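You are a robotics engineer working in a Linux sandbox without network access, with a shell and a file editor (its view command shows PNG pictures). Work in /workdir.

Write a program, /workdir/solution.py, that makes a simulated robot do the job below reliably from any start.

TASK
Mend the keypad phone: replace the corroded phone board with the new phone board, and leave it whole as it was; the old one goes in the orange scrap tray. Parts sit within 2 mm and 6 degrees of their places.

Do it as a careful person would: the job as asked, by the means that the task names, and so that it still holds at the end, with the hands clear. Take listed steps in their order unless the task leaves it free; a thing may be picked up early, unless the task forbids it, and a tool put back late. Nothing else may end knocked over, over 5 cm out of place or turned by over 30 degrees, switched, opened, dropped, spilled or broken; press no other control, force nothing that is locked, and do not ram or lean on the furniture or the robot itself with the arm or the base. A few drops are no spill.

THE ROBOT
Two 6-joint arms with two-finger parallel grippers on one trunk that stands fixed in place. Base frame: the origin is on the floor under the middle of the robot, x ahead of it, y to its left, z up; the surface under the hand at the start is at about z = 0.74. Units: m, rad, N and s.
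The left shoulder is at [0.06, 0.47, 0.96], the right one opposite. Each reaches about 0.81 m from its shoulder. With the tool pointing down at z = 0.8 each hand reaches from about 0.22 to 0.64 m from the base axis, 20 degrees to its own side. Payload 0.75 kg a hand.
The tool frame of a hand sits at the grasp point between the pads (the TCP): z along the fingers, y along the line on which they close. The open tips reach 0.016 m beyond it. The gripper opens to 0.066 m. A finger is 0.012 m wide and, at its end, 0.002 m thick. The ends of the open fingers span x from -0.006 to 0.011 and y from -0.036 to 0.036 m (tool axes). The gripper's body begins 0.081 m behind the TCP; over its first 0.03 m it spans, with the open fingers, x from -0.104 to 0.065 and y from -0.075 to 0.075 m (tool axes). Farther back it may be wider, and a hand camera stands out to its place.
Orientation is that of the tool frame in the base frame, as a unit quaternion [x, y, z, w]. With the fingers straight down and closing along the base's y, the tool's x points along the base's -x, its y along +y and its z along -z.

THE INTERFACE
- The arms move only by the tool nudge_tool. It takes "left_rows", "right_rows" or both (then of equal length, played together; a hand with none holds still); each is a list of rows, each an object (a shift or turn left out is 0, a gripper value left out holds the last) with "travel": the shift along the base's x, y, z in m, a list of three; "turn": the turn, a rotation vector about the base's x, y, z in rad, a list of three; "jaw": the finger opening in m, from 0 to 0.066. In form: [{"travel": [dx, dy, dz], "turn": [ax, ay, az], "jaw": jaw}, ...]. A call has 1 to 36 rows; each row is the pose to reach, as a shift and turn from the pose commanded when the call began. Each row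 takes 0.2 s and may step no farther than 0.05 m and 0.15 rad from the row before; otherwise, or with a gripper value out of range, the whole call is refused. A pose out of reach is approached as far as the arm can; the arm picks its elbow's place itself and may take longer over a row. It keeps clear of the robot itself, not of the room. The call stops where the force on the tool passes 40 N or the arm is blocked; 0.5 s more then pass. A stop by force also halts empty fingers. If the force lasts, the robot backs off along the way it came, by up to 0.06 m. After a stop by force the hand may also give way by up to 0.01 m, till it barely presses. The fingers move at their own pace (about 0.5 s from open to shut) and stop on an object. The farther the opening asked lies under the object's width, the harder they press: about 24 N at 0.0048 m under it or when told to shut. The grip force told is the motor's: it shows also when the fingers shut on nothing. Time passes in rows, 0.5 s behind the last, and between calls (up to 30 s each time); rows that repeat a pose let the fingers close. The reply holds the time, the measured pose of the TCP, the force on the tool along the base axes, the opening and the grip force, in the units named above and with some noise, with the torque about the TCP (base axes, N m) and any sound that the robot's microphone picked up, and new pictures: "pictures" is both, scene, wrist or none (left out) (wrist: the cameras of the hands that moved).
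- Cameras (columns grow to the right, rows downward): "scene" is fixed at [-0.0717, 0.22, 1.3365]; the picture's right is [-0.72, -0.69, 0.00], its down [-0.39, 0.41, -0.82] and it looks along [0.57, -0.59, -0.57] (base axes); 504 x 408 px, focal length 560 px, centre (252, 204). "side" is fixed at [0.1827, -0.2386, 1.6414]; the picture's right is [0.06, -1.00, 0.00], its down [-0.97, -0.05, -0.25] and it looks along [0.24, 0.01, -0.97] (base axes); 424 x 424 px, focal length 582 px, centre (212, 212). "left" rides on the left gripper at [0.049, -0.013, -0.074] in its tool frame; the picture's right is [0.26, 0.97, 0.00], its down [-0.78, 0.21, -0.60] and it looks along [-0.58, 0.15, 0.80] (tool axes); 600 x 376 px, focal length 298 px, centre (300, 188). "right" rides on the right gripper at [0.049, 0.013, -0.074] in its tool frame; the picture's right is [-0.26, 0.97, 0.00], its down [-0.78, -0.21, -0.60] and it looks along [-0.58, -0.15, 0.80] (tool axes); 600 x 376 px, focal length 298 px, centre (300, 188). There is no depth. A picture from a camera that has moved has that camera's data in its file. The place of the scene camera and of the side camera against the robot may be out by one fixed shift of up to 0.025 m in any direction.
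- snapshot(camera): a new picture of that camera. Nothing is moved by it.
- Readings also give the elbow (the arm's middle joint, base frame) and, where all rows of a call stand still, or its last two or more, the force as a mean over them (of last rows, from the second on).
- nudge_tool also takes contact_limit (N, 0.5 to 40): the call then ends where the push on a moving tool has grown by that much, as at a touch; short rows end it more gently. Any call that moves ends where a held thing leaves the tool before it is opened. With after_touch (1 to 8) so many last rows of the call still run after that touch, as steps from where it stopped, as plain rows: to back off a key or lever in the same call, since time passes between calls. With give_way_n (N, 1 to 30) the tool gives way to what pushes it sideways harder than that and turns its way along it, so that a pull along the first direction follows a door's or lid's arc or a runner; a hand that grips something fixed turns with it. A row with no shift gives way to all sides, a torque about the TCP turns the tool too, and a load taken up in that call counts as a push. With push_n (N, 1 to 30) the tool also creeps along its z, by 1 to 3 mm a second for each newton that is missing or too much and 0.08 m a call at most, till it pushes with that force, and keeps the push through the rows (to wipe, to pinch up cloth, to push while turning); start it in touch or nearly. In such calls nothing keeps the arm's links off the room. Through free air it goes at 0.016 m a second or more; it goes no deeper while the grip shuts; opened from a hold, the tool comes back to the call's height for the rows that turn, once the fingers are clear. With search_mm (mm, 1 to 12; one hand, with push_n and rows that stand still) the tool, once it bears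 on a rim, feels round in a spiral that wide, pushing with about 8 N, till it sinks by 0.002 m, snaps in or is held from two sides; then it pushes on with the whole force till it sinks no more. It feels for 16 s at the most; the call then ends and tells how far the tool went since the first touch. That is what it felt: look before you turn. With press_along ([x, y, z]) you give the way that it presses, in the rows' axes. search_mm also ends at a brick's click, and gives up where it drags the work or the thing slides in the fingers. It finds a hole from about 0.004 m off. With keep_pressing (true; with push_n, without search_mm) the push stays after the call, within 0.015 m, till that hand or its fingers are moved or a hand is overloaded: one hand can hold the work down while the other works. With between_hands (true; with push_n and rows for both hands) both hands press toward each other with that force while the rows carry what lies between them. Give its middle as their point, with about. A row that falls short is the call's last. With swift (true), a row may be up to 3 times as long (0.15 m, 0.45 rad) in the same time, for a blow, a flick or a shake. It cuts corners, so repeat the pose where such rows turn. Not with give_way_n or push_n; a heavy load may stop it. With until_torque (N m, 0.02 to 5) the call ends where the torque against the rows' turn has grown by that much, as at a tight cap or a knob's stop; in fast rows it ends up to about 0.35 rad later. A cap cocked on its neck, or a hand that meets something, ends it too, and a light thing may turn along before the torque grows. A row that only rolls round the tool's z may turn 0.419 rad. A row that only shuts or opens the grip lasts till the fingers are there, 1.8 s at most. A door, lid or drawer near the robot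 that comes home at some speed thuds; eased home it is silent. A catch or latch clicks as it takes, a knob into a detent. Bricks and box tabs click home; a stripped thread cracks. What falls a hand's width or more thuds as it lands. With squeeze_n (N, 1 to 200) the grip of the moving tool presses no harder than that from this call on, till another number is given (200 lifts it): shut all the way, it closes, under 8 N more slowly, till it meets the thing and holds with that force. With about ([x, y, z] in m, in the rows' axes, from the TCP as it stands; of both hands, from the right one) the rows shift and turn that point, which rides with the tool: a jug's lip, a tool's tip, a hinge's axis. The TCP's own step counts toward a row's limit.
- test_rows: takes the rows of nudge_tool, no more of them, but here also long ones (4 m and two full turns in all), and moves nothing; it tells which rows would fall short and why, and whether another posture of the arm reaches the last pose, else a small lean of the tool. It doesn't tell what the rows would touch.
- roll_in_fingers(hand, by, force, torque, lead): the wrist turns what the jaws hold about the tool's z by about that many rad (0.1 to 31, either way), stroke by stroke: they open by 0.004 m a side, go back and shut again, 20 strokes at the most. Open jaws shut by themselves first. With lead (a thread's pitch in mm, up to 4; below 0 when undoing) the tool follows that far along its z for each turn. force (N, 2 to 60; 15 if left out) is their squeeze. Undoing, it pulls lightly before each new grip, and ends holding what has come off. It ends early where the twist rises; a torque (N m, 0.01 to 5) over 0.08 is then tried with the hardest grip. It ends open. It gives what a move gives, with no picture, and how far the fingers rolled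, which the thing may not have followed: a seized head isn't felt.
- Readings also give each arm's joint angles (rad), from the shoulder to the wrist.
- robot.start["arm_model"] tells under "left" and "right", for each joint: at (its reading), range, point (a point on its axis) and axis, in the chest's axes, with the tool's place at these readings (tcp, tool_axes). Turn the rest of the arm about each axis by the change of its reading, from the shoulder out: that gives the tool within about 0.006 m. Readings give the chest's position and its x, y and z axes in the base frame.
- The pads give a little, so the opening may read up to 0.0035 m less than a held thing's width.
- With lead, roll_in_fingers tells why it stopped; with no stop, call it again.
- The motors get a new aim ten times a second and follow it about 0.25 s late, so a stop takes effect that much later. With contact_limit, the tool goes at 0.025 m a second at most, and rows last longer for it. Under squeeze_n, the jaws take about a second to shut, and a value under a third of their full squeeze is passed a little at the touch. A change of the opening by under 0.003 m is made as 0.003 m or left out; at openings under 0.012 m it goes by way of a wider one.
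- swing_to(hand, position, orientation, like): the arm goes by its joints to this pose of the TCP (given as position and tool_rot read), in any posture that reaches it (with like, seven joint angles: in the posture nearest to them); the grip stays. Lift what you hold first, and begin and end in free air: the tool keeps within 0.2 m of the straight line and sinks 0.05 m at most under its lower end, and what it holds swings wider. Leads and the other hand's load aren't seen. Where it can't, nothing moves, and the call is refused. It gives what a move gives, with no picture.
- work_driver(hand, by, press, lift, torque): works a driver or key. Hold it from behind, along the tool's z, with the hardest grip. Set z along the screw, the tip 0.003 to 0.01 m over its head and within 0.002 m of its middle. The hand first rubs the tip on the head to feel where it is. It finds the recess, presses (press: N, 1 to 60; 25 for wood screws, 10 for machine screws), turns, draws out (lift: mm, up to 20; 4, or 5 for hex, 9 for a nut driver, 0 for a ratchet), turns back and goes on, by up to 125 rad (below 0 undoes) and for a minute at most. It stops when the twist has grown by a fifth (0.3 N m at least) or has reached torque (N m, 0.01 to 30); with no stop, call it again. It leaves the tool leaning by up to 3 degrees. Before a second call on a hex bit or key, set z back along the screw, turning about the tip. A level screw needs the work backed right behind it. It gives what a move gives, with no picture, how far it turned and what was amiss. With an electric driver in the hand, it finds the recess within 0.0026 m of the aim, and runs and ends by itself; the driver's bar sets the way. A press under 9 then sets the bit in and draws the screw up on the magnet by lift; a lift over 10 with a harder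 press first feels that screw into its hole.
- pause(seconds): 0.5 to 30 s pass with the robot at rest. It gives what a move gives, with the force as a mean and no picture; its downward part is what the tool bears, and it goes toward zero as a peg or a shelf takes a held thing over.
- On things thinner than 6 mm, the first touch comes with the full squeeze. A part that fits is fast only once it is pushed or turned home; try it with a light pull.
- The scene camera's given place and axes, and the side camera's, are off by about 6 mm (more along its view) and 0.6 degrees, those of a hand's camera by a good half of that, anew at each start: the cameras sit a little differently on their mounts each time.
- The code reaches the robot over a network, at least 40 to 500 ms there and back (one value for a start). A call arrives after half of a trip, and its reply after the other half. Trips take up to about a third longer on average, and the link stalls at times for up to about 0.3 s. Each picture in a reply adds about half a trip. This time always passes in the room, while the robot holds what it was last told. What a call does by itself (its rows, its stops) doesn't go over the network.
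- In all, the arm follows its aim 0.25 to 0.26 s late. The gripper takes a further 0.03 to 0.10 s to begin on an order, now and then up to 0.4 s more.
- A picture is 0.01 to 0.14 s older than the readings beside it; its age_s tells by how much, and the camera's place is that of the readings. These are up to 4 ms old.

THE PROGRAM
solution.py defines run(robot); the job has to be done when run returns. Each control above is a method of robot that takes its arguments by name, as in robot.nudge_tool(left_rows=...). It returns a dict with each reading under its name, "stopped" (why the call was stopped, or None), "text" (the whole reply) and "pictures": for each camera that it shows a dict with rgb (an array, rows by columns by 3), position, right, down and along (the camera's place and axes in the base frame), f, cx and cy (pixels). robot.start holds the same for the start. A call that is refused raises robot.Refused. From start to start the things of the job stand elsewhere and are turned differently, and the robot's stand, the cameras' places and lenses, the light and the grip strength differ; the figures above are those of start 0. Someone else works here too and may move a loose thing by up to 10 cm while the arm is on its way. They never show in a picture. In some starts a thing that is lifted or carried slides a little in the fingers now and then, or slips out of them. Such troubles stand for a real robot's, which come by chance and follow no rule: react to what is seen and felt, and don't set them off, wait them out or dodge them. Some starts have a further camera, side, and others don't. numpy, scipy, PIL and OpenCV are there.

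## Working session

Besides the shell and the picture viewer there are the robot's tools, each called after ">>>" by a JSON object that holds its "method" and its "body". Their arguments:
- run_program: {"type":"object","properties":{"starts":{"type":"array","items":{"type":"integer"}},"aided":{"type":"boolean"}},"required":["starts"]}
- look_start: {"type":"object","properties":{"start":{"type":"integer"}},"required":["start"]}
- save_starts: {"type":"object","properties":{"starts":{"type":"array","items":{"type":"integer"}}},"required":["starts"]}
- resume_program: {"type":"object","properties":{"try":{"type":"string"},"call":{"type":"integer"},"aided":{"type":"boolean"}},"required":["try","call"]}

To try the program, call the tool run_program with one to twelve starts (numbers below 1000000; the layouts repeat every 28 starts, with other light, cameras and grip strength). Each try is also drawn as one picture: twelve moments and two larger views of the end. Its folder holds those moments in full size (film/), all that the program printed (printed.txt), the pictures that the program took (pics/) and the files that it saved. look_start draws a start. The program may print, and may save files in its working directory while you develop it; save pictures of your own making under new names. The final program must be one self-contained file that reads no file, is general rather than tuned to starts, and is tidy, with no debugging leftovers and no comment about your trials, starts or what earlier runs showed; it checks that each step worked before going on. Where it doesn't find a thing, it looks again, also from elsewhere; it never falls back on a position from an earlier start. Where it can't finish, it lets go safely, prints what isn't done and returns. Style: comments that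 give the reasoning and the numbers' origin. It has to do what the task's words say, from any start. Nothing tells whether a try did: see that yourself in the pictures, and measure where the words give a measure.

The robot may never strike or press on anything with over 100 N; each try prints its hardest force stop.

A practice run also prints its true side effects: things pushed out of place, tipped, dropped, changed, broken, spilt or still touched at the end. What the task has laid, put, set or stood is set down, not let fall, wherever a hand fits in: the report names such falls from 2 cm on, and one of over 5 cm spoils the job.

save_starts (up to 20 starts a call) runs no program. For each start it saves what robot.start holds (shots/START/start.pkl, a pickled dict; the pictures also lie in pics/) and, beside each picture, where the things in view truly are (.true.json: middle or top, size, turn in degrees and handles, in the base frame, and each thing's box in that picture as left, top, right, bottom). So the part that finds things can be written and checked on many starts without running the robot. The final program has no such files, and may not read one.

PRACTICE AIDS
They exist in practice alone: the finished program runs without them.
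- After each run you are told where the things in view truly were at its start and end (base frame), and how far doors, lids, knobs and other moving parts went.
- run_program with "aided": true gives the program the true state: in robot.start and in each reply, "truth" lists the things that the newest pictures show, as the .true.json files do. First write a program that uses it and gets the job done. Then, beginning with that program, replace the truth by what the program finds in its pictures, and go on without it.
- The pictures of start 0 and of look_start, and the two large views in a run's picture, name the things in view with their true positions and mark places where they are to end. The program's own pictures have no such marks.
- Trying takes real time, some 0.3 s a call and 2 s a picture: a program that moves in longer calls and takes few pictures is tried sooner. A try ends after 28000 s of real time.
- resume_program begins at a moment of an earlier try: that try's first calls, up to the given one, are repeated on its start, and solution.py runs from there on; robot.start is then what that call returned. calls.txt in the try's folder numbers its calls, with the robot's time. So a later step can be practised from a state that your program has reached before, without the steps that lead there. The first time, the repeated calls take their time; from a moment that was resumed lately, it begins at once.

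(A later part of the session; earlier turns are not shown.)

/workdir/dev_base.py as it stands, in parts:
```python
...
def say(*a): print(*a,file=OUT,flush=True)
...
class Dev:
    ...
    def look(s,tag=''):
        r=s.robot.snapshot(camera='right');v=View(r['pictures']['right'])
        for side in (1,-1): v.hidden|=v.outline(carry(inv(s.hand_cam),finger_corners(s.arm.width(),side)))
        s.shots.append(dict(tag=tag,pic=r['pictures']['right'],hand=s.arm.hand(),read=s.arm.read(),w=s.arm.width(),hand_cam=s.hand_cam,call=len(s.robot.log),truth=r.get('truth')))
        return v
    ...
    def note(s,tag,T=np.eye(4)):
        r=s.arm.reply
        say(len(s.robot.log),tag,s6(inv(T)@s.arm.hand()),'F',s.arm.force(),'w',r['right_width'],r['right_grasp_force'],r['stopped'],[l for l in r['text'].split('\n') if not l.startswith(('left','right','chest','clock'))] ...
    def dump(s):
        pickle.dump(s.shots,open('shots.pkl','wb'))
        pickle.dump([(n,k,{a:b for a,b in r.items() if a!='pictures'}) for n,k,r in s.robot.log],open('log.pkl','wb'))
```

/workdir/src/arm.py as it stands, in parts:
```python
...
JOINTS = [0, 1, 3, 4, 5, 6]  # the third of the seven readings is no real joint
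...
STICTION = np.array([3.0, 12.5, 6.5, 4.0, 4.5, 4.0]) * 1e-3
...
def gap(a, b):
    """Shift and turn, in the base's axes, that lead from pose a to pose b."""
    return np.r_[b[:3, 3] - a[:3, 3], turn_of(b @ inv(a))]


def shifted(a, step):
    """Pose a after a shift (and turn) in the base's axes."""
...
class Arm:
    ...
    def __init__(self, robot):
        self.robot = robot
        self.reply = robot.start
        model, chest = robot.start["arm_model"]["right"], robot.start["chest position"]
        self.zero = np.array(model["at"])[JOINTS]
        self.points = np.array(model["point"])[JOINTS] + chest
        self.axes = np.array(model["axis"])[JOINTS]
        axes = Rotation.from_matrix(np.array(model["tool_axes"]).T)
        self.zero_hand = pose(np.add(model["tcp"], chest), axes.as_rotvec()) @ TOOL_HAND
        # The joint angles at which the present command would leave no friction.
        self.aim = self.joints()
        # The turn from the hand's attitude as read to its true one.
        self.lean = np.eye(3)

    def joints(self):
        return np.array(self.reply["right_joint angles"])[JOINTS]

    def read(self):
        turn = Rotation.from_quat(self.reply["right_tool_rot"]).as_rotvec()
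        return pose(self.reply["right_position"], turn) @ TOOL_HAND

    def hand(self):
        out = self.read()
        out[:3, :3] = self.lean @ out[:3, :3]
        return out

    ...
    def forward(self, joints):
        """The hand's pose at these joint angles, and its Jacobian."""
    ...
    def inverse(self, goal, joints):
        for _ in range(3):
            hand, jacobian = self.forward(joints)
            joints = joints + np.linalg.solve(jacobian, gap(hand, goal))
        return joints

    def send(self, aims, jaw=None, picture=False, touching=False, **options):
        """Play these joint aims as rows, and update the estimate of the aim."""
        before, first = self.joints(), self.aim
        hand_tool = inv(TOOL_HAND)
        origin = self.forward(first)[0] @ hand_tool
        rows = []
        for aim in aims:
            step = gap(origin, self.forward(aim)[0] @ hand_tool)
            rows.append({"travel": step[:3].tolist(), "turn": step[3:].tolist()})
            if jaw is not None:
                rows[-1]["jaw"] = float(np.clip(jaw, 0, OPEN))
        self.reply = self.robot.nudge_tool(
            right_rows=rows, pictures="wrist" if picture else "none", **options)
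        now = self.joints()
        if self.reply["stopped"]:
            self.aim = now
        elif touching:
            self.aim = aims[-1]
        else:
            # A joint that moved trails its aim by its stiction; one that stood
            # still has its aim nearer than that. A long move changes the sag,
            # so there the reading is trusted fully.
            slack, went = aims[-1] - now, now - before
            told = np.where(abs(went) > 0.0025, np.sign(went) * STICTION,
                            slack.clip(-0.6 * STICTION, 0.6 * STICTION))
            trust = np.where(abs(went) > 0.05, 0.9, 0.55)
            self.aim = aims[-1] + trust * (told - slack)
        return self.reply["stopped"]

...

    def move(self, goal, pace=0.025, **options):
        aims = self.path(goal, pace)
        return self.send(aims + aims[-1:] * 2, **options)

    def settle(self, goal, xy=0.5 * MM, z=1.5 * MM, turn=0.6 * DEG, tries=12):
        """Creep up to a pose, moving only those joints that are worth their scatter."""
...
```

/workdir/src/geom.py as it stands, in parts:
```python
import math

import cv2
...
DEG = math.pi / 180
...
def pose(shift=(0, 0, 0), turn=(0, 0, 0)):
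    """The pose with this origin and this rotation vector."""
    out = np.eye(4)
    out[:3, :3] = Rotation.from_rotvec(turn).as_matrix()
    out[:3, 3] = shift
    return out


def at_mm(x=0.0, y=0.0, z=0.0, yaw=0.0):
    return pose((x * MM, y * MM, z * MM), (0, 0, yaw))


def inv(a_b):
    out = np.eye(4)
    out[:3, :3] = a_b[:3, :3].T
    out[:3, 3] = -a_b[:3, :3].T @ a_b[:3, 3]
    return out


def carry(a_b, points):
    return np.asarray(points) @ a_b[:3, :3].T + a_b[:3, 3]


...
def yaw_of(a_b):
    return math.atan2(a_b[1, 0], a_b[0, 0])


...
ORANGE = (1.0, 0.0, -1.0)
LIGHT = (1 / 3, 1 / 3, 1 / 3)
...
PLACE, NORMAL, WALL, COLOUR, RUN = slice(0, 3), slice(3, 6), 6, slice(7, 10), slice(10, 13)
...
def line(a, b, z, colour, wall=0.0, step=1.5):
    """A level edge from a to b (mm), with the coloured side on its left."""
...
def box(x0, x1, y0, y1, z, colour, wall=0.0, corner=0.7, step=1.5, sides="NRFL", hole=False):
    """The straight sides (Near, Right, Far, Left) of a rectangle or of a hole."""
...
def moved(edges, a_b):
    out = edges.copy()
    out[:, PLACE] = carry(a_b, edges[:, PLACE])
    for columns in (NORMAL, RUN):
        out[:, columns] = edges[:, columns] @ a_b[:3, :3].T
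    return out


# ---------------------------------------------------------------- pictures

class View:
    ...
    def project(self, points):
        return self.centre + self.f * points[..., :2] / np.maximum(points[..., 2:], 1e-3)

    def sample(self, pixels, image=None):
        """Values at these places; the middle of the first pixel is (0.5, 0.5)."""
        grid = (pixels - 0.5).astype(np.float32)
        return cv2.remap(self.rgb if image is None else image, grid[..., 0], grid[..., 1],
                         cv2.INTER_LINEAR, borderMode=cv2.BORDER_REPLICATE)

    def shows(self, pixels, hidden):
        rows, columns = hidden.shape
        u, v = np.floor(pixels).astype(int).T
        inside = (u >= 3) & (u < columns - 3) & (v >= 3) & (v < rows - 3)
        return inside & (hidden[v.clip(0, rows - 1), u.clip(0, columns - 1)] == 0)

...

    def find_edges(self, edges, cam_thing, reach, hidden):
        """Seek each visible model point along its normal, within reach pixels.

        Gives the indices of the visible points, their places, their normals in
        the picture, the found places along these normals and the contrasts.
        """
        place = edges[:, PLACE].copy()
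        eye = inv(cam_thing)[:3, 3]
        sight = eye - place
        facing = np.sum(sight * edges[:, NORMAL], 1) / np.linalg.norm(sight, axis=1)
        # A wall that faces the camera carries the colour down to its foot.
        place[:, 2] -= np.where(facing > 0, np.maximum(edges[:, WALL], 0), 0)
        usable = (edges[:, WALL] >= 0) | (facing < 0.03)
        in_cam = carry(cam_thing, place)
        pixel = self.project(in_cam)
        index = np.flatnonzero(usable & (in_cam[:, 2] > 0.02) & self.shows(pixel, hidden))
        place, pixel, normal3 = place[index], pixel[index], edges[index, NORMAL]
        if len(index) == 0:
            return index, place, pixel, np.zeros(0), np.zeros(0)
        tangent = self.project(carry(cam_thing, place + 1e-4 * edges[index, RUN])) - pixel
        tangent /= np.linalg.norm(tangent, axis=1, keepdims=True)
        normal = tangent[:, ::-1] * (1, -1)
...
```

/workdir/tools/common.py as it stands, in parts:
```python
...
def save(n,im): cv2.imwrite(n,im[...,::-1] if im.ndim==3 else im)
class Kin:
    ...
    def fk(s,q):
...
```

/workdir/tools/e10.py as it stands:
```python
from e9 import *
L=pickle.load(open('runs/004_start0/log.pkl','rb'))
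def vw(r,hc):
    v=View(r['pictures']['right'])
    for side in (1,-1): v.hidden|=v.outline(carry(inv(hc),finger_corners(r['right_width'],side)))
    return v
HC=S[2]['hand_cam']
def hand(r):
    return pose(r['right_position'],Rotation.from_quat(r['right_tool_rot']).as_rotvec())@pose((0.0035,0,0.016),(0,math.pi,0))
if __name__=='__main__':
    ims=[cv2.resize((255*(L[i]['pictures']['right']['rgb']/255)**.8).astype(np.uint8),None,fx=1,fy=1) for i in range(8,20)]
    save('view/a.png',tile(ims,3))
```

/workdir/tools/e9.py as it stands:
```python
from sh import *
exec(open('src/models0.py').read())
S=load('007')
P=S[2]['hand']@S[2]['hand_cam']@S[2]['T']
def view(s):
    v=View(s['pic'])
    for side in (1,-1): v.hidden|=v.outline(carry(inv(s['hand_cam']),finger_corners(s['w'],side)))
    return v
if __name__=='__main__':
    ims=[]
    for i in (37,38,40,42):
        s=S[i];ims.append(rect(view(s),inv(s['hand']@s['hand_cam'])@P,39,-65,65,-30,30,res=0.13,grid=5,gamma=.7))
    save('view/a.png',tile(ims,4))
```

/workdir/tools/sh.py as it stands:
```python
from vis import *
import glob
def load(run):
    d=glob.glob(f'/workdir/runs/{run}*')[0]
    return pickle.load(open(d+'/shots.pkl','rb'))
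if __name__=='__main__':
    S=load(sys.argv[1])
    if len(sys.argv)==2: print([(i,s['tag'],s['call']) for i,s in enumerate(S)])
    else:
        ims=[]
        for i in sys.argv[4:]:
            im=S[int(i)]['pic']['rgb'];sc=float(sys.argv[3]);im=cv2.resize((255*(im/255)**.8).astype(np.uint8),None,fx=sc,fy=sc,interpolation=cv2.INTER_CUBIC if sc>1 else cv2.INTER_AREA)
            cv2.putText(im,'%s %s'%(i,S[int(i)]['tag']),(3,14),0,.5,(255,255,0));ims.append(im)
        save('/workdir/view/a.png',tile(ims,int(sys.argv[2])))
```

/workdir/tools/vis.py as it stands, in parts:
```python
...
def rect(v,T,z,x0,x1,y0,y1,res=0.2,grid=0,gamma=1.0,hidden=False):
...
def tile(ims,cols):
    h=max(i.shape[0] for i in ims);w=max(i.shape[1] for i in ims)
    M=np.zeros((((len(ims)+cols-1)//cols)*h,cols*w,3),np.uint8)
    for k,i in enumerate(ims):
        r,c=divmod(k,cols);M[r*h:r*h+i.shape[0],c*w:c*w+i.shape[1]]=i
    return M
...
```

View /workdir/runs/007_start0/film.png

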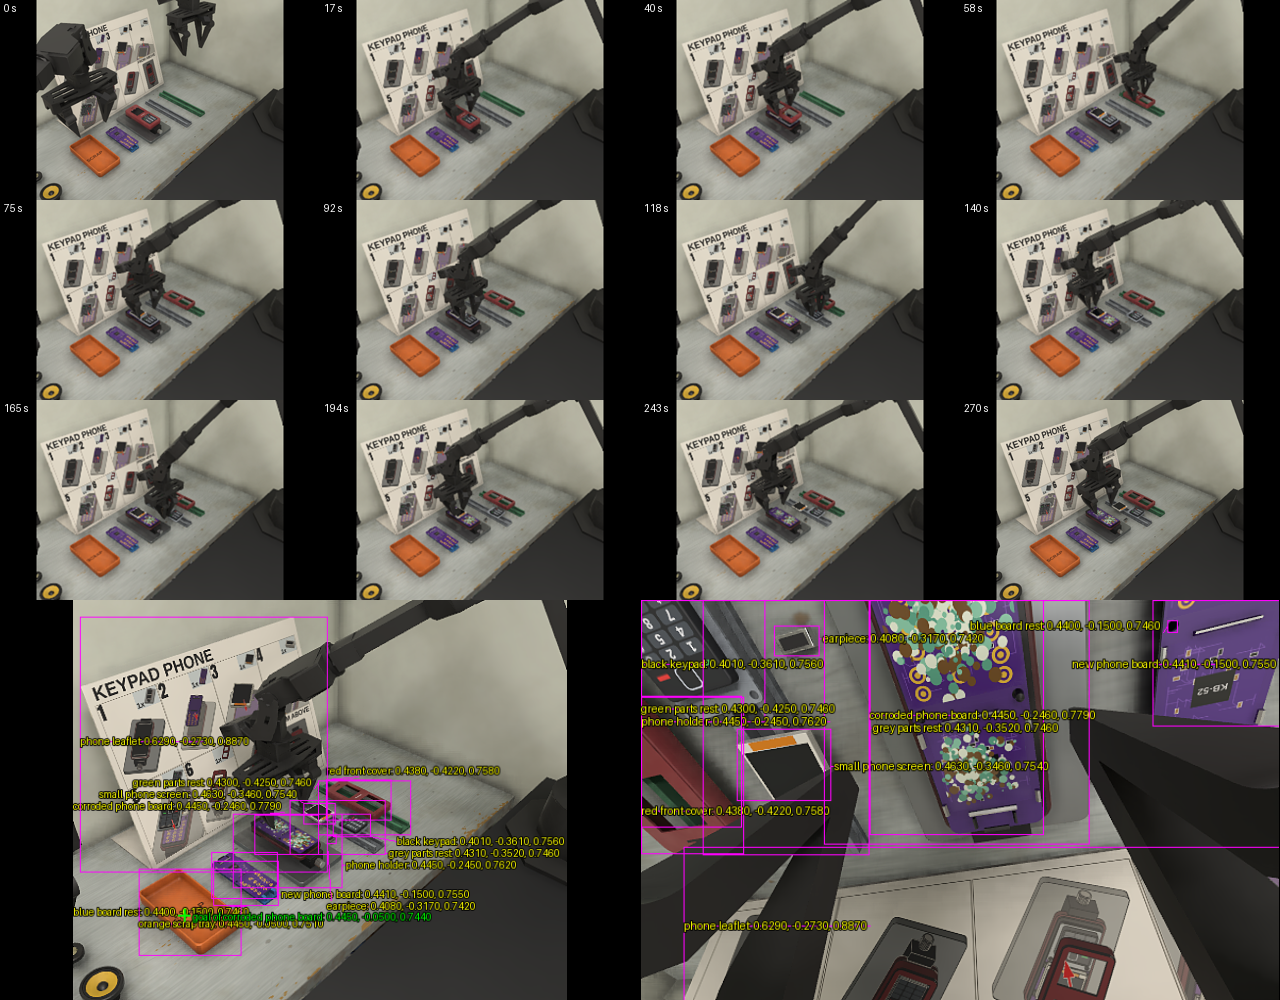

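```bash
cd /workdir
cat > dev_x3.py <<'E'
def run(robot):
    d=Dev(robot);a=d.arm;rng=np.random.default_rng(1);D=[]
    try:
        d.robot.nudge_tool(left_rows=[{'travel':[-0.01*k,0.025*k,0.006*k]} for k in range(1,9)],pictures='none')
        a.move(pose((0.36,-0.30,0.90)))
        for k in range(1,4): a.move(pose((0.36,-0.30,0.90),(0,0,-k*math.pi/3)));d.note('flip');say(a.joints())
        F=pose((0,0,0),(0,0,math.pi))
        d.look('flip');a.move(pose((0.45,-0.245,0.85))@F);d.look('flip');a.move(pose((0.49,-0.245,0.82))@F);d.look('flip');a.settle(pose((0.49,-0.245,0.82))@F);say(a.joints())
        q0=a.joints();centre=a.aim-q0
        for n in range(360):
            mode=n%4
            q=a.joints();goal=q0+rng.normal(size=6)*0.004
            s=np.sign(goal-q);top=goal+centre+s*STICTION;mid=goal+centre
            if mode==0: aims=[top]*2
            elif mode==1: aims=[q+centre+s*STICTION+(goal-q)*k/8 for k in range(1,9)]+[mid]*2
            elif mode==2: aims=[top+s*1e-4*k for k in range(-5,1)]+[mid]*2
            else: aims=[top+s*1e-4*k for k in range(-15,1)]+[mid]*2
            a.send(aims,touching=True);D.append((mode,q,goal,top,a.joints()))
        pickle.dump(D,open('D.pkl','wb'))
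    finally: d.dump()
E
cat src/geom.py src/arm.py src/models0.py dev_base.py dev_x3.py > solution.py
```

```text
(no output)
```

>>> {"method": "run_program", "body": {"starts": [4]}}

```text
start 4: the program crashed; ended at 15 s after 9 calls; force stops 0; side effects: none; picture: runs/008_start4/film.png
truly, at the start (base frame, m): new phone board middle [0.418, -0.128, 0.755], turned -92.0 degrees; small phone screen middle [0.467, -0.245, 0.782], turned -90.0 degrees; black keypad middle [0.418, -0.245, 0.783], turned -90.0 degrees; red front cover middle [0.445, -0.245, 0.78], turned -90.0 degrees; scrap top [0.445, -0.05, 0.744], turned -90.0 degrees; woofer middle [0.315, 0.105, 0.756], turned -90.0 degrees; woofer middle [0.405, 0.105, 0.756], turned -90.0 degrees; orange scrap tray middle [0.445, -0.05, 0.751], turned -90.0 degrees; grey parts rest middle [0.43, -0.35, 0.746], turned -90.0 degrees; green parts rest middle [0.43, -0.425, 0.746], turned -90.0 degrees; blue board rest middle [0.417, -0.128, 0.746], turned -92.0 degrees; phone holder middle [0.445, -0.245, 0.762], turned -90.0 degrees; tweeter middle [0.49, 0.105, 0.752], turned -90.0 degrees; grey front panel middle [0.405, 0.197, 0.748], turned -90.0 degrees; phone leaflet middle [0.611, -0.217, 0.887], turned -90.0 degrees; brown speaker cabinet middle [0.405, 0.3, 0.771], turned -90.0 degrees
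truly, at the end (base frame, m): new phone board middle [0.418, -0.128, 0.755], turned -92.0 degrees; small phone screen middle [0.467, -0.245, 0.782], turned -90.0 degrees; black keypad middle [0.418, -0.245, 0.783], turned -90.0 degrees; red front cover middle [0.445, -0.245, 0.78], turned -90.0 degrees; scrap top [0.445, -0.05, 0.744], turned -90.0 degrees; phone holder middle [0.445, -0.245, 0.762], turned -90.0 degrees; grey parts rest middle [0.43, -0.35, 0.746], turned -90.0 degrees; green parts rest middle [0.43, -0.425, 0.746], turned -90.0 degrees; blue board rest middle [0.417, -0.128, 0.746], turned -92.0 degrees; phone leaflet middle [0.611, -0.217, 0.887], turned -90.0 degrees; orange scrap tray middle [0.445, -0.05, 0.751], turned -90.0 degrees; woofer middle [0.315, 0.105, 0.756], turned -90.0 degrees; brown speaker cabinet middle [0.405, 0.3, 0.771], turned -90.0 degrees; grey front panel middle [0.405, 0.197, 0.748], turned -90.0 degrees; woofer middle [0.405, 0.105, 0.756], turned -90.0 degrees; tweeter middle [0.49, 0.105, 0.752], turned -90.0 degrees
Traceback (most recent call last):
  File "solution.py", line 470, in run
    d.look('flip');a.move(pose((0.45,-0.245,0.85))@F);d.look('flip');a.move(pose((0.49,-0.245,0.82))@F);d.look('flip');a.settle(pose((0.49,-0.245,0.82))@F);say(a.joints())
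                                                                     ~~~~~~^^^^^^^^^^^^^^^^^^^^^^^^^^^^
  File "solution.py", line 363, in move
    return self.send(aims + aims[-1:] * 2, **options)
           ~~~~~~~~~^^^^^^^^^^^^^^^^^^^^^^^^^^^^^^^^^
  File "solution.py", line 330, in send
    self.reply = self.robot.nudge_tool(
                 ~~~~~~~~~~~~~~~~~~~~~^
  File "solution.py", line 431, in f
    r=getattr(s.r,n)(*a,**k);s.log.append((n,k,r));return r
Refused: row 1 steps farther than a row can; nothing moved
```

```bash
cd /workdir && cat runs/008_start4/out.txt; cat runs/008_start4/calls.txt | cut -c1-200; python3 - <<'E'
import pickle
L=pickle.load(open('runs/008_start4/log.pkl','rb'))
for n,k,r in L[-5:]: print(n,r['text'][-700:] if n!='snapshot' else '');print()
E
```

```text
3 flip [ 358.5 -300.6  901.3] [ -1.6  -1.2 -60. ] F [ 0.61  0.27 -1.43] w 0.066 0.1 None []
[ 0.52  0.07  1.98 -0.03  1.1   1.59]
4 flip [ 360.9 -301.   901.9] [  -1.2   -1.2 -120. ] F [ 0.62  0.61 -0.72] w 0.066 0.0 None []
[ 0.52  0.07  1.98 -0.02  1.11  2.62]
5 flip [ 361.1 -300.5  903.6] [  -1.4   -1.5 -141.9] F [-1.3  0.2 -1. ] w 0.066 0.0 None []
[ 0.52  0.07  1.98 -0.02  1.12  3.01]
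1 2.2 s nudge_tool
2 4.6 s nudge_tool
3 8.3 s nudge_tool
4 12.1 s nudge_tool
5 14.1 s nudge_tool
6 14.1 s snapshot
7 15.1 s nudge_tool
8 15.2 s snapshot
nudge_tool 2, -1.81, 0.64]
left_ft_torque: [-0.01, 0.0, 0.02]
left_width: 0.066
left_grasp_force: 0.0
left_joint angles: [1.07, -0.15, 0.0, 1.616, 0.002, 1.693, 1.065]
left_elbow: [0.0671, 0.4579, 1.266]
right_position: [0.3593, -0.3036, 0.918]
right_tool_rot: [0.866, 0.5, -0.009, 0.009]
right_ft_force: [1.2, 0.5, -0.5]
right_mean force: [0.62, 0.61, -0.72]
right_ft_torque: [0.01, 0.04, -0.03]
right_width: 0.066
right_grasp_force: 0.0
right_joint angles: [0.518, 0.066, 0.0, 1.981, -0.021, 1.112, 2.623]
right_elbow: [0.1292, -0.431, 1.2551]
right joints allow a turn about the tool's z of: [0.349, -5.585]
chest position: [-0.0001, 0.0, 0.96]
chest axes: [[1.0, 0.0, 0.0], [0.0, 1.0, 0.0], [0.0, 0.0, 1.0]]

nudge_tool 07, -0.152, 0.0, 1.616, 0.002, 1.693, 1.065]
left_elbow: [0.0671, 0.4579, 1.266]
right_position: [0.3585, -0.3023, 0.9197]
right_tool_rot: [0.945, 0.326, -0.009, 0.01]
right_ft_force: [-1.3, 0.2, -1.0]
right_ft_torque: [-0.03, -0.05, 0.05]
right_width: 0.066
right_grasp_force: 0.0
right_joint angles: [0.522, 0.066, 0.0, 1.976, -0.019, 1.121, 3.007]
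right_elbow: [0.1292, -0.431, 1.2551]
right hand out of reach, approached as far as the arm can: row 7 (row 7: joint 6 at its end (1 is at the shoulder); short by 0.002 m and 0.087 rad)
right joints allow a turn about the tool's z of: [0.0, -6.109]
chest position: [-0.0001, 0.0, 0.96]
chest axes: [[1.0, 0.0, 0.0], [0.0, 1.0, 0.0], [0.0, 0.0, 1.0]]

snapshot 

nudge_tool  [1.07, -0.152, 0.0, 1.616, 0.002, 1.693, 1.065]
left_elbow: [0.0671, 0.4579, 1.266]
right_position: [0.3697, -0.297, 0.9116]
right_tool_rot: [0.946, 0.324, -0.014, 0.011]
right_ft_force: [-2.6, -1.3, 0.2]
right_ft_torque: [-0.08, 0.08, 0.09]
right_width: 0.066
right_grasp_force: 0.1
right_joint angles: [0.518, 0.12, 0.0, 1.934, -0.019, 1.119, 3.007]
right_elbow: [0.1432, -0.423, 1.251]
right hand out of reach, approached as far as the arm can: row 2 (row 2: joint 6 at its end (1 is at the shoulder); short by 0.012 m and 0.07 rad)
right joints allow a turn about the tool's z of: [0.0, -6.109]
chest position: [-0.0001, 0.0, 0.96]
chest axes: [[1.0, 0.0, 0.0], [0.0, 1.0, 0.0], [0.0, 0.0, 1.0]]

snapshot 
```

```bash
cd /workdir && python3 - <<'E'
s=open('src/arm.py').read()
s=s.replace('''        self.axes = np.array(model["axis"])[JOINTS]
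''','''        self.axes = np.array(model["axis"])[JOINTS]
        self.limits = np.array(model["range"])[JOINTS]
''')
s=s.replace('''    def send(self, aims''','''    def solve(self, goal):
        """The joint angles for a pose, with the wrist's roll within half a turn."""
        joints, now = self.joints(), self.hand()
        joints[5] -= yaw_of(goal) - yaw_of(now)
        goal = shifted(self.forward(self.joints())[0], gap(now, goal))
        joints = self.inverse(goal, self.inverse(goal, joints))
        joints[5] = (joints[5] + math.pi) % (2 * math.pi) - math.pi
        return joints

    def reaches(self, goal, margin=0.1):
        joints = self.solve(goal)
        return bool(np.all((joints > self.limits[:, 0] + margin) & (joints < self.limits[:, 1] - margin)))

    def roll_to(self, angle):
        """Turn the last joint alone; it cannot pass the half turn, so no short cut."""
        step = np.r_[np.zeros(5), angle - self.aim[5]]
        count = math.ceil(abs(step[5]) / 0.14) + 1
        for part in (1, 2):
            first = self.aim
            self.send([first + step / 2 * k / (count // 2 + 1) for k in range(1, count // 2 + 2)])

    def send(self, aims''')
s=s.replace('''        if self.reply["stopped"]:
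            self.aim = now''','''        if self.reply["stopped"] or "out of reach" in self.reply["text"]:
            self.aim = now''')
s=s.replace('''    def move(self, goal, pace=0.025, **options):
''','''    def move(self, goal, pace=0.025, **options):
        roll = self.solve(goal)[5]
        if abs(roll - self.aim[5]) > 1.5:
            self.roll_to(np.clip(roll, -2.9, 2.9))
''')
open('src/arm.py','w').write(s)
s=open('dev_x3.py').read()
s=s.replace("for k in range(1,4): a.move(pose((0.36,-0.30,0.90),(0,0,-k*math.pi/3)));d.note('flip');say(a.joints())","a.move(pose((0.36,-0.30,0.90),(0,0,math.pi)));d.note('flip');say(a.joints())")
open('dev_x3.py','w').write(s)
E
cat src/geom.py src/arm.py src/models0.py dev_base.py dev_x3.py > solution.py
```

```text
(no output)
```

>>> {"method": "run_program", "body": {"starts": [4]}}

```text
start 4: the program ran to its end; ended at 903 s after 371 calls; force stops 0; side effects: none; picture: runs/009_start4/film.png
truly, at the start (base frame, m): new phone board middle [0.418, -0.128, 0.755], turned -92.0 degrees; small phone screen middle [0.467, -0.245, 0.782], turned -90.0 degrees; black keypad middle [0.418, -0.245, 0.783], turned -90.0 degrees; red front cover middle [0.445, -0.245, 0.78], turned -90.0 degrees; scrap top [0.445, -0.05, 0.744], turned -90.0 degrees; woofer middle [0.315, 0.105, 0.756], turned -90.0 degrees; woofer middle [0.405, 0.105, 0.756], turned -90.0 degrees; orange scrap tray middle [0.445, -0.05, 0.751], turned -90.0 degrees; grey parts rest middle [0.43, -0.35, 0.746], turned -90.0 degrees; green parts rest middle [0.43, -0.425, 0.746], turned -90.0 degrees; blue board rest middle [0.417, -0.128, 0.746], turned -92.0 degrees; phone holder middle [0.445, -0.245, 0.762], turned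 -90.0 degrees; tweeter middle [0.49, 0.105, 0.752], turned -90.0 degrees; grey front panel middle [0.405, 0.197, 0.748], turned -90.0 degrees; phone leaflet middle [0.611, -0.217, 0.887], turned -90.0 degrees; brown speaker cabinet middle [0.405, 0.3, 0.771], turned -90.0 degrees
truly, at the end (base frame, m): new phone board middle [0.418, -0.128, 0.755], turned -92.0 degrees; small phone screen middle [0.467, -0.245, 0.782], turned -90.0 degrees; black keypad middle [0.418, -0.245, 0.783], turned -90.0 degrees; red front cover middle [0.445, -0.245, 0.78], turned -90.0 degrees; scrap top [0.445, -0.05, 0.744], turned -90.0 degrees; phone holder middle [0.445, -0.245, 0.762], turned -90.0 degrees; phone leaflet middle [0.611, -0.217, 0.887], turned -90.0 degrees; grey parts rest middle [0.43, -0.35, 0.746], turned -90.0 degrees; blue board rest middle [0.417, -0.128, 0.746], turned -92.0 degrees; green parts rest middle [0.43, -0.425, 0.746], turned -90.0 degrees; orange scrap tray middle [0.445, -0.05, 0.751], turned -90.0 degrees; tweeter middle [0.49, 0.105, 0.752], turned -90.0 degrees; woofer middle [0.405, 0.105, 0.756], turned -90.0 degrees; woofer middle [0.315, 0.105, 0.756], turned -90.0 degrees; brown speaker cabinet middle [0.405, 0.3, 0.771], turned -90.0 degrees; grey front panel middle [0.405, 0.197, 0.748], turned -90.0 degrees
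```

```bash
cd /workdir && cat runs/009_start4/out.txt; cat > tools/e13.py <<'E'
from vis import *
D=pickle.load(open(sys.argv[1]+'/D.pkl','rb'))
K=Kin(pickle.load(open('shots/0/start.pkl','rb')))
for mode in range(4):
    d=[x for x in D if x[0]==mode];q,goal,top,now=[np.array([x[k] for x in d]) for k in (1,2,3,4)]
    s=np.sign(goal-q);print('mode',mode);res=np.zeros_like(q)
    for j in range(6):
        o=[]
        for sg in (1,-1):
            m=(s[:,j]==sg)&(abs(goal-q)[:,j]>0.004);e=(top-now)[m,j]*1e3;o+=[np.mean(e),np.std(e),m.sum()]
            res[s[:,j]==sg,j]=(top-now)[s[:,j]==sg,j]-np.mean(e)*1e-3
        print(j+1,'up %.1f sd %.2f n%d | down %.1f sd %.2f n%d'%tuple(o),'band %.1f centre %.1f'%((o[0]-o[3])/2,(o[0]+o[3])/2))
    J=K.fk(q[0])[2];print('cart sd',((res@J.T)[:,:3].std(0)*1e3))
E
python3 tools/e13.py runs/009_start4; python3 tools/sh.py 009 3 1 0 1 2
```

```text
5 flip [ 362.4 -298.6  903.5] [  0.5  -0.4 179.7] F [ 2.94  1.43 -0.21] w 0.066 0.2 None []
[ 0.52  0.06  1.98  0.01  1.1  -2.62]
[ 0.48  0.59  1.46  0.01  1.09 -2.66]
mode 0
1 up 3.3 sd 2.09 n26 | down -0.6 sd 1.76 n20 band 1.9 centre 1.3
2 up 16.3 sd 2.09 n30 | down -14.1 sd 2.26 n14 band 15.2 centre 1.1
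3 up 0.1 sd 3.74 n25 | down -13.2 sd 3.81 n24 band 6.6 centre -6.6
4 up 0.0 sd 2.57 n6 | down -4.4 sd 2.23 n41 band 2.2 centre -2.2
5 up 6.7 sd 3.56 n38 | down 1.2 sd 4.52 n16 band 2.8 centre 4.0
6 up 7.2 sd 3.03 n65 | down 2.0 sd 3.89 n2 band 2.6 centre 4.6
cart sd [0.92 0.72 1.31]
mode 1
1 up 4.3 sd 1.06 n30 | down -1.0 sd 0.99 n18 band 2.7 centre 1.7
2 up 16.7 sd 2.04 n21 | down -13.9 sd 1.87 n13 band 15.3 centre 1.4
3 up 0.1 sd 2.84 n16 | down -12.7 sd 3.13 n31 band 6.4 centre -6.3
4 up 0.3 sd 1.92 n12 | down -5.0 sd 1.82 n46 band 2.6 centre -2.4
5 up 7.1 sd 2.81 n39 | down -0.7 sd 3.38 n25 band 3.9 centre 3.2
6 up 9.1 sd 2.51 n60 | down 3.6 sd 4.61 n3 band 2.7 centre 6.3
cart sd [0.97 0.76 1.36]
mode 2
1 up 3.6 sd 1.58 n34 | down -1.0 sd 1.54 n18 band 2.3 centre 1.3
2 up 15.8 sd 1.78 n25 | down -12.7 sd 2.49 n9 band 14.3 centre 1.6
3 up 0.6 sd 3.46 n16 | down -12.3 sd 2.94 n31 band 6.4 centre -5.8
4 up 0.9 sd 1.58 n8 | down -5.2 sd 1.88 n48 band 3.0 centre -2.1
5 up 7.1 sd 3.38 n36 | down 0.7 sd 2.45 n11 band 3.2 centre 3.9
6 up 8.1 sd 2.70 n66 | down 6.0 sd 0.16 n2 band 1.1 centre 7.1
cart sd [0.82 0.76 1.  ]
mode 3
1 up 2.9 sd 1.30 n25 | down -0.7 sd 1.23 n21 band 1.8 centre 1.1
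2 up 15.8 sd 1.51 n31 | down -13.0 sd 2.41 n10 band 14.4 centre 1.4
3 up 0.3 sd 2.37 n21 | down -11.2 sd 3.21 n21 band 5.7 centre -5.5
4 up 1.3 sd 1.75 n12 | down -5.4 sd 1.43 n42 band 3.4 centre -2.1
5 up 6.4 sd 3.20 n34 | down 0.0 sd 2.52 n20 band 3.2 centre 3.2
6 up 7.6 sd 2.92 n64 | down 5.8 sd 4.27 n3 band 0.9 centre 6.7
cart sd [0.95 0.78 1.16]
```

```bash
cd /workdir && cat > tools/e14.py <<'E'
from vis import *
D=pickle.load(open(sys.argv[1]+'/D.pkl','rb'))
mode,q,goal,top,now=[np.array([x[k] for x in D]) for k in range(5)]
s=np.sign(goal-q);band=np.array([2.2,14.8,6.3,2.8,3.2,2.6])
c=(top-now)*1e3-s*band;ok=(now-q)*s>0.001
H=150;im=np.full((6*H,1800,3),255,np.uint8)
for j in range(6):
    cv2.line(im,(0,j*H+75),(1800,j*H+75),(200,200,200))
    for n in np.flatnonzero(ok[:,j]): cv2.circle(im,(n*5,int(j*H+75-(c[n,j]-c[ok[:,j],j].mean())*7)),3,[(255,0,0),(0,160,0),(0,0,255),(0,0,0)][mode[n]],-1 if s[n,j]>0 else 1)
    x=np.where(ok[:,j],c[:,j]-c[ok[:,j],j].mean(),np.nan)
    print(j+1,'sd %.2f'%np.nanstd(x),[round(float(np.nanmean(x[k:]*x[:-k])/np.nanvar(x)),2) for k in (1,2,3,5,10,20)])
save('view/b.png',im)
E
python3 tools/e14.py runs/009_start4
```

```text
1 sd 1.44 [0.25, 0.12, 0.06, 0.12, 0.07, -0.01]
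2 sd 2.31 [-0.03, 0.18, 0.03, 0.09, -0.04, 0.08]
3 sd 3.26 [0.14, 0.07, 0.12, 0.23, 0.2, 0.16]
4 sd 2.17 [-0.01, 0.17, -0.03, 0.2, 0.01, 0.07]
5 sd 3.25 [0.11, 0.11, 0.18, 0.07, 0.18, 0.08]
6 sd 3.05 [0.04, 0.15, -0.01, 0.06, -0.07, -0.04]
```

View /workdir/view/a.png

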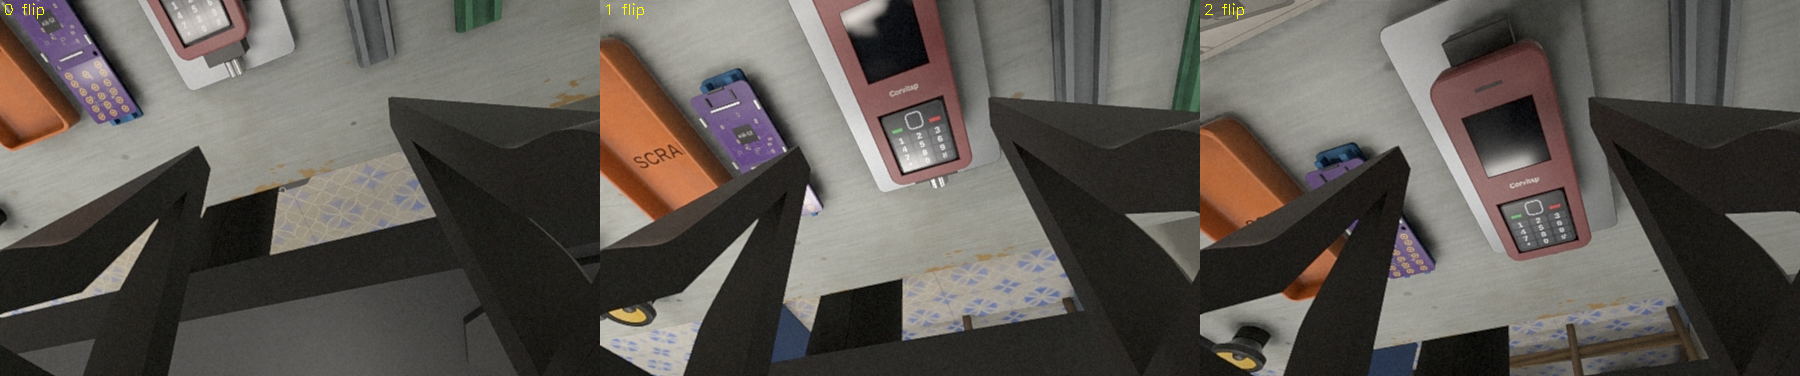

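```bash
cd /workdir
cat > tools/e15.py <<'E'
from e10 import *
def rest(p,col):
    E=[box(-p['l'],p['l'],-p['w'],p['w'],p['h'],col,wall=p['h'],corner=4,step=5,sides='NRFL')]
    for s in (1,-1):
        y0,y1=sorted((s*p['r0'],s*p['r1']))
        E.append(box(-p['rl'],p['rl'],y0,y1,12,LIGHT,corner=1,step=5,sides='RL'))
    return np.vstack(E)
def tray(p):
    return box(-p['l'],p['l'],-p['w'],p['w'],22,ORANGE,wall=22-p['f'],corner=12,step=4)
if __name__=='__main__':
    ims=[]
    lean=pose((0,0,0),np.array([-.8,1.3,0])*DEG)
    for i,c in ((10,(0.43,-0.425)),(12,(0.43,-0.425)),(9,(0.43,-0.35)),(10,(0.43,-0.35))):
        v=vw(L[i],HC);H=hand(L[i]);H[:3,:3]=lean[:3,:3]@H[:3,:3]
        g=inv(H@HC)@pose((c[0],c[1]+.003,0.741),(0,0,0.04))
        ims.append(rect(v,g,12,-110,110,-25,25,res=0.22,grid=10,gamma=.8))
    v=vw(L[19],HC);H=hand(L[19]);H[:3,:3]=lean[:3,:3]@H[:3,:3]
    ims.append(rect(v,inv(H@HC)@pose((0.445,-0.047,0.741),(0,0,0.04)),22,-110,110,-55,55,res=0.22,grid=10,gamma=.8))
    save('view/a.png',np.hstack(ims))
E
python3 tools/e15.py
```

```text
(no output)
```

View /workdir/view/a.png

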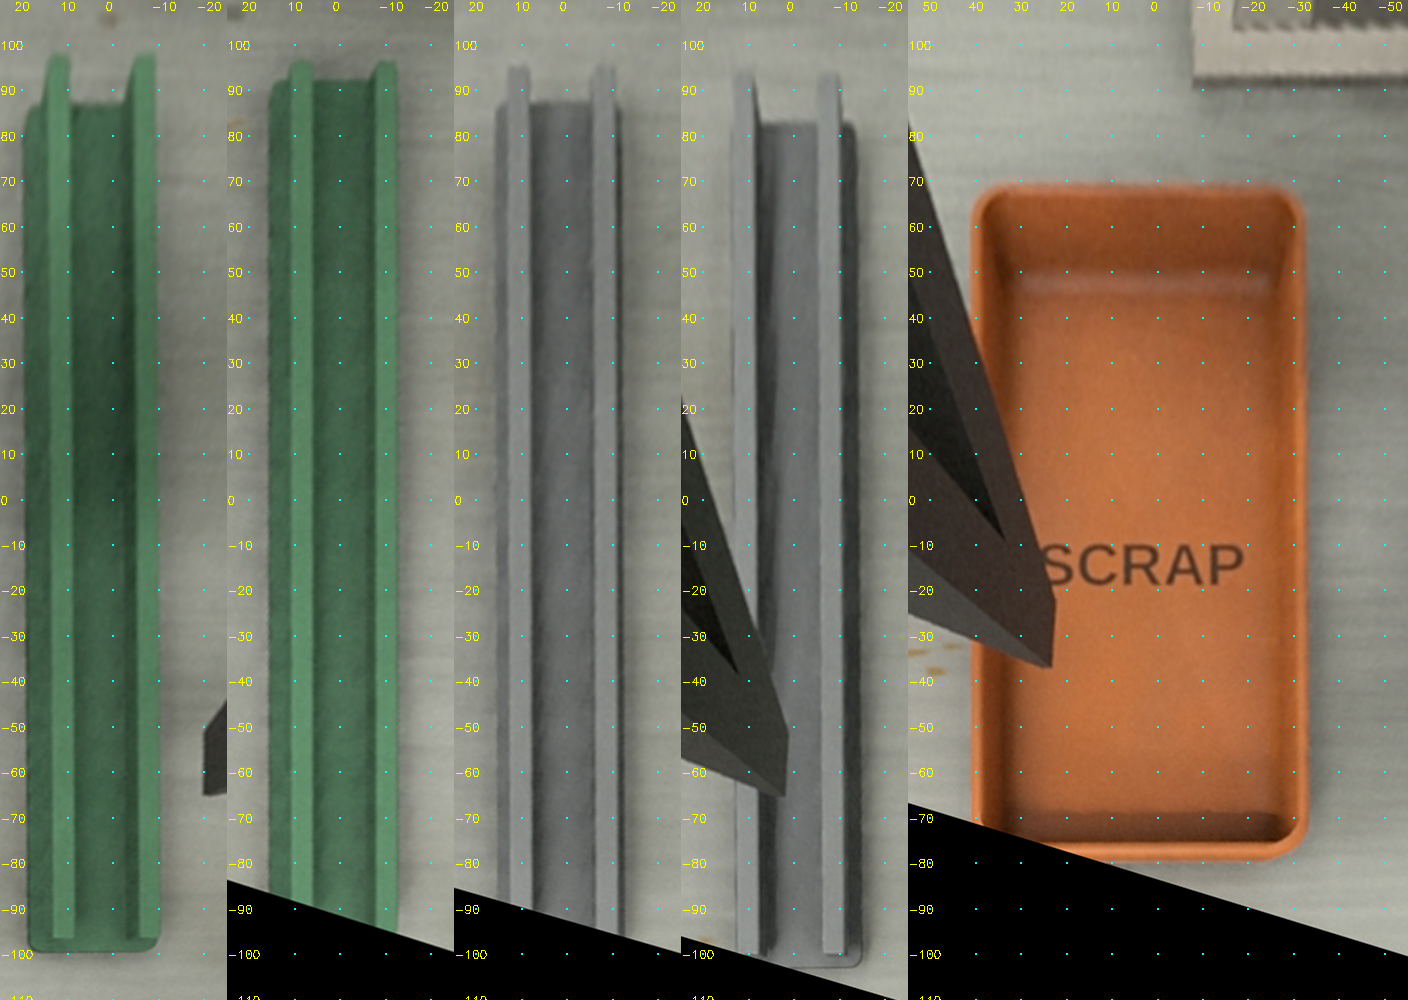

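```bash
cd /workdir && python3 - <<'E'
s=open('src/geom.py').read()
s=s.replace('''    def find_edges(self, edges, cam_thing, reach, hidden):
        """Seek each visible model point along its normal, within reach pixels.

        Gives the indices of the visible points, their places, their normals in
        the picture, the found places along these normals and the contrasts.
        """
        place = edges[:, PLACE].copy()
        eye = inv(cam_thing)[:3, 3]
        sight = eye - place
        facing = np.sum(sight * edges[:, NORMAL], 1) / np.linalg.norm(sight, axis=1)
        # A wall that faces the camera carries the colour down to its foot.
        place[:, 2] -= np.where(facing > 0, np.maximum(edges[:, WALL], 0), 0)
        usable = (edges[:, WALL] >= 0) | (facing < 0.03)
''','''    def from_above(self, cam_plane, half, cell, hidden):
        """A square of a plane as seen from above (rows along x), and where it shows."""
        ticks = np.arange(-half, half + 1) * cell
        grid = np.stack([*np.meshgrid(ticks, ticks, indexing="ij"), np.zeros((len(ticks),) * 2)], -1)
        pixels = self.project(carry(cam_plane, grid)).clip(-9, 9999)
        blur = 0.4 * cell * self.f / np.linalg.norm(cam_plane[:3, 3])
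        picture = self.sample(pixels, cv2.GaussianBlur(self.rgb, (0, 0), blur))
        return picture, self.shows(pixels.reshape(-1, 2), hidden).reshape(grid.shape[:2])

    def search(self, edges, guess, span, turn, cell, hidden, count=4):
        """The best matches of a level model within span and turn of the guess."""
        level = np.median(edges[:, 2])
        edges = edges[::math.ceil(len(edges) / 160)]
        radius = np.linalg.norm(edges[:, :2], axis=1).max()
        reach, rim = math.ceil(span / cell), math.ceil((radius + 0.03) / cell)
        picture, shown = self.from_above(guess @ pose((0, 0, level)), reach + rim, cell, hidden)
        shown = cv2.erode(shown.astype(np.float32), np.ones((3, 3)))

        @functools.cache
        def response(colour, sector):
            """Near 1 by an edge of this colour and direction, near 0 in clutter."""
            signal = picture @ np.array(colour, np.float32)
            dx, dy = (cv2.Sobel(signal, -1, k, 1 - k, scale=-1 / 8) for k in (0, 1))
            cos, sin = math.cos(sector * math.pi / 8), math.sin(sector * math.pi / 8)
            fall = dx * cos + dy * sin - abs(dy * cos - dx * sin)
            edge = cv2.dilate(((fall - 1) / 6).clip(0, 1) * shown, np.ones((3, 3)))
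            return (cv2.blur(edge, (3, 3)) - 0.7 * cv2.blur(edge, (17, 17))) * shown

        eye = inv(guess)[:3, 3]
        size = 2 * reach + 1
        best, best_yaw = np.full((size, size), -1.0), np.zeros((size, size))
        for yaw in np.linspace(-turn, turn, 2 * math.ceil(turn * radius / cell / 2) + 1):
            turned = moved(edges, at_mm(yaw=yaw))
            place, usable = outlines_from(eye, turned)
            # Each point is carried along its line of sight into the rectified plane.
            flat = eye[:2] + (place - eye)[:, :2] * ((eye[2] - level) / (eye[2] - place[:, 2:]))
            corners = rim + np.round(flat / cell).astype(int).clip(-rim, rim)
            sectors = np.round(np.arctan2(turned[:, 4], turned[:, 3]) * 8 / math.pi) % 16
            total, seen = np.zeros((2, size, size), np.float32)
            for k in np.flatnonzero(usable):
                window = tuple(slice(c, c + size) for c in corners[k])
                total += response(tuple(turned[k, COLOUR]), sectors[k])[window]
                seen += shown[window]
            score = total / (0.6 * seen + 0.4 * usable.sum())
            best_yaw[score > best] = yaw
            best = np.maximum(best, score)
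        matches = []
        for _ in range(count):
            i, j = np.unravel_index(best.argmax(), best.shape)
            shift = ((i - reach) * cell, (j - reach) * cell, 0)
            matches.append(guess @ pose(shift, (0, 0, best_yaw[i, j])))
            best[max(i - 4, 0):i + 5, max(j - 4, 0):j + 5] = -1
        return matches

    def find_edges(self, edges, cam_thing, reach, hidden):
        """Seek each visible model point along its normal, within reach pixels.

        Gives the indices of the visible points, their places, their normals in
        the picture, the found places along these normals and the contrasts.
        """
        place, usable = outlines_from(inv(cam_thing)[:3, 3], edges)
''')
s=s.replace('''# ---------------------------------------------------------------- pictures
''','''def outlines_from(eye, edges):
    """Where the model's colours end as seen from this point, and which points count."""
    place = edges[:, PLACE].copy()
    sight = eye - place
    facing = np.sum(sight * edges[:, NORMAL], 1) / np.linalg.norm(sight, axis=1)
    # A wall that faces the camera carries the colour down to its foot.
    place[:, 2] -= np.where(facing > 0, np.maximum(edges[:, WALL], 0), 0)
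    return place, (edges[:, WALL] >= 0) | (facing < 0.03)


# ---------------------------------------------------------------- pictures
''')
s=s.replace('import math\n','import functools\nimport math\n',1)
open('src/geom.py','w').write(s)
E
cat > tools/e16.py <<'E'
from vis import *
ims=[]
for n in range(28):
    st=pickle.load(open(f'shots/{n}/start.pkl','rb'));ims.append(cv2.resize(st['pictures']['right']['rgb'],None,fx=.6,fy=.6,interpolation=cv2.INTER_AREA))
save('view/a.png',tile(ims,5))
E
python3 tools/e16.py
```

```text
(no output)
```

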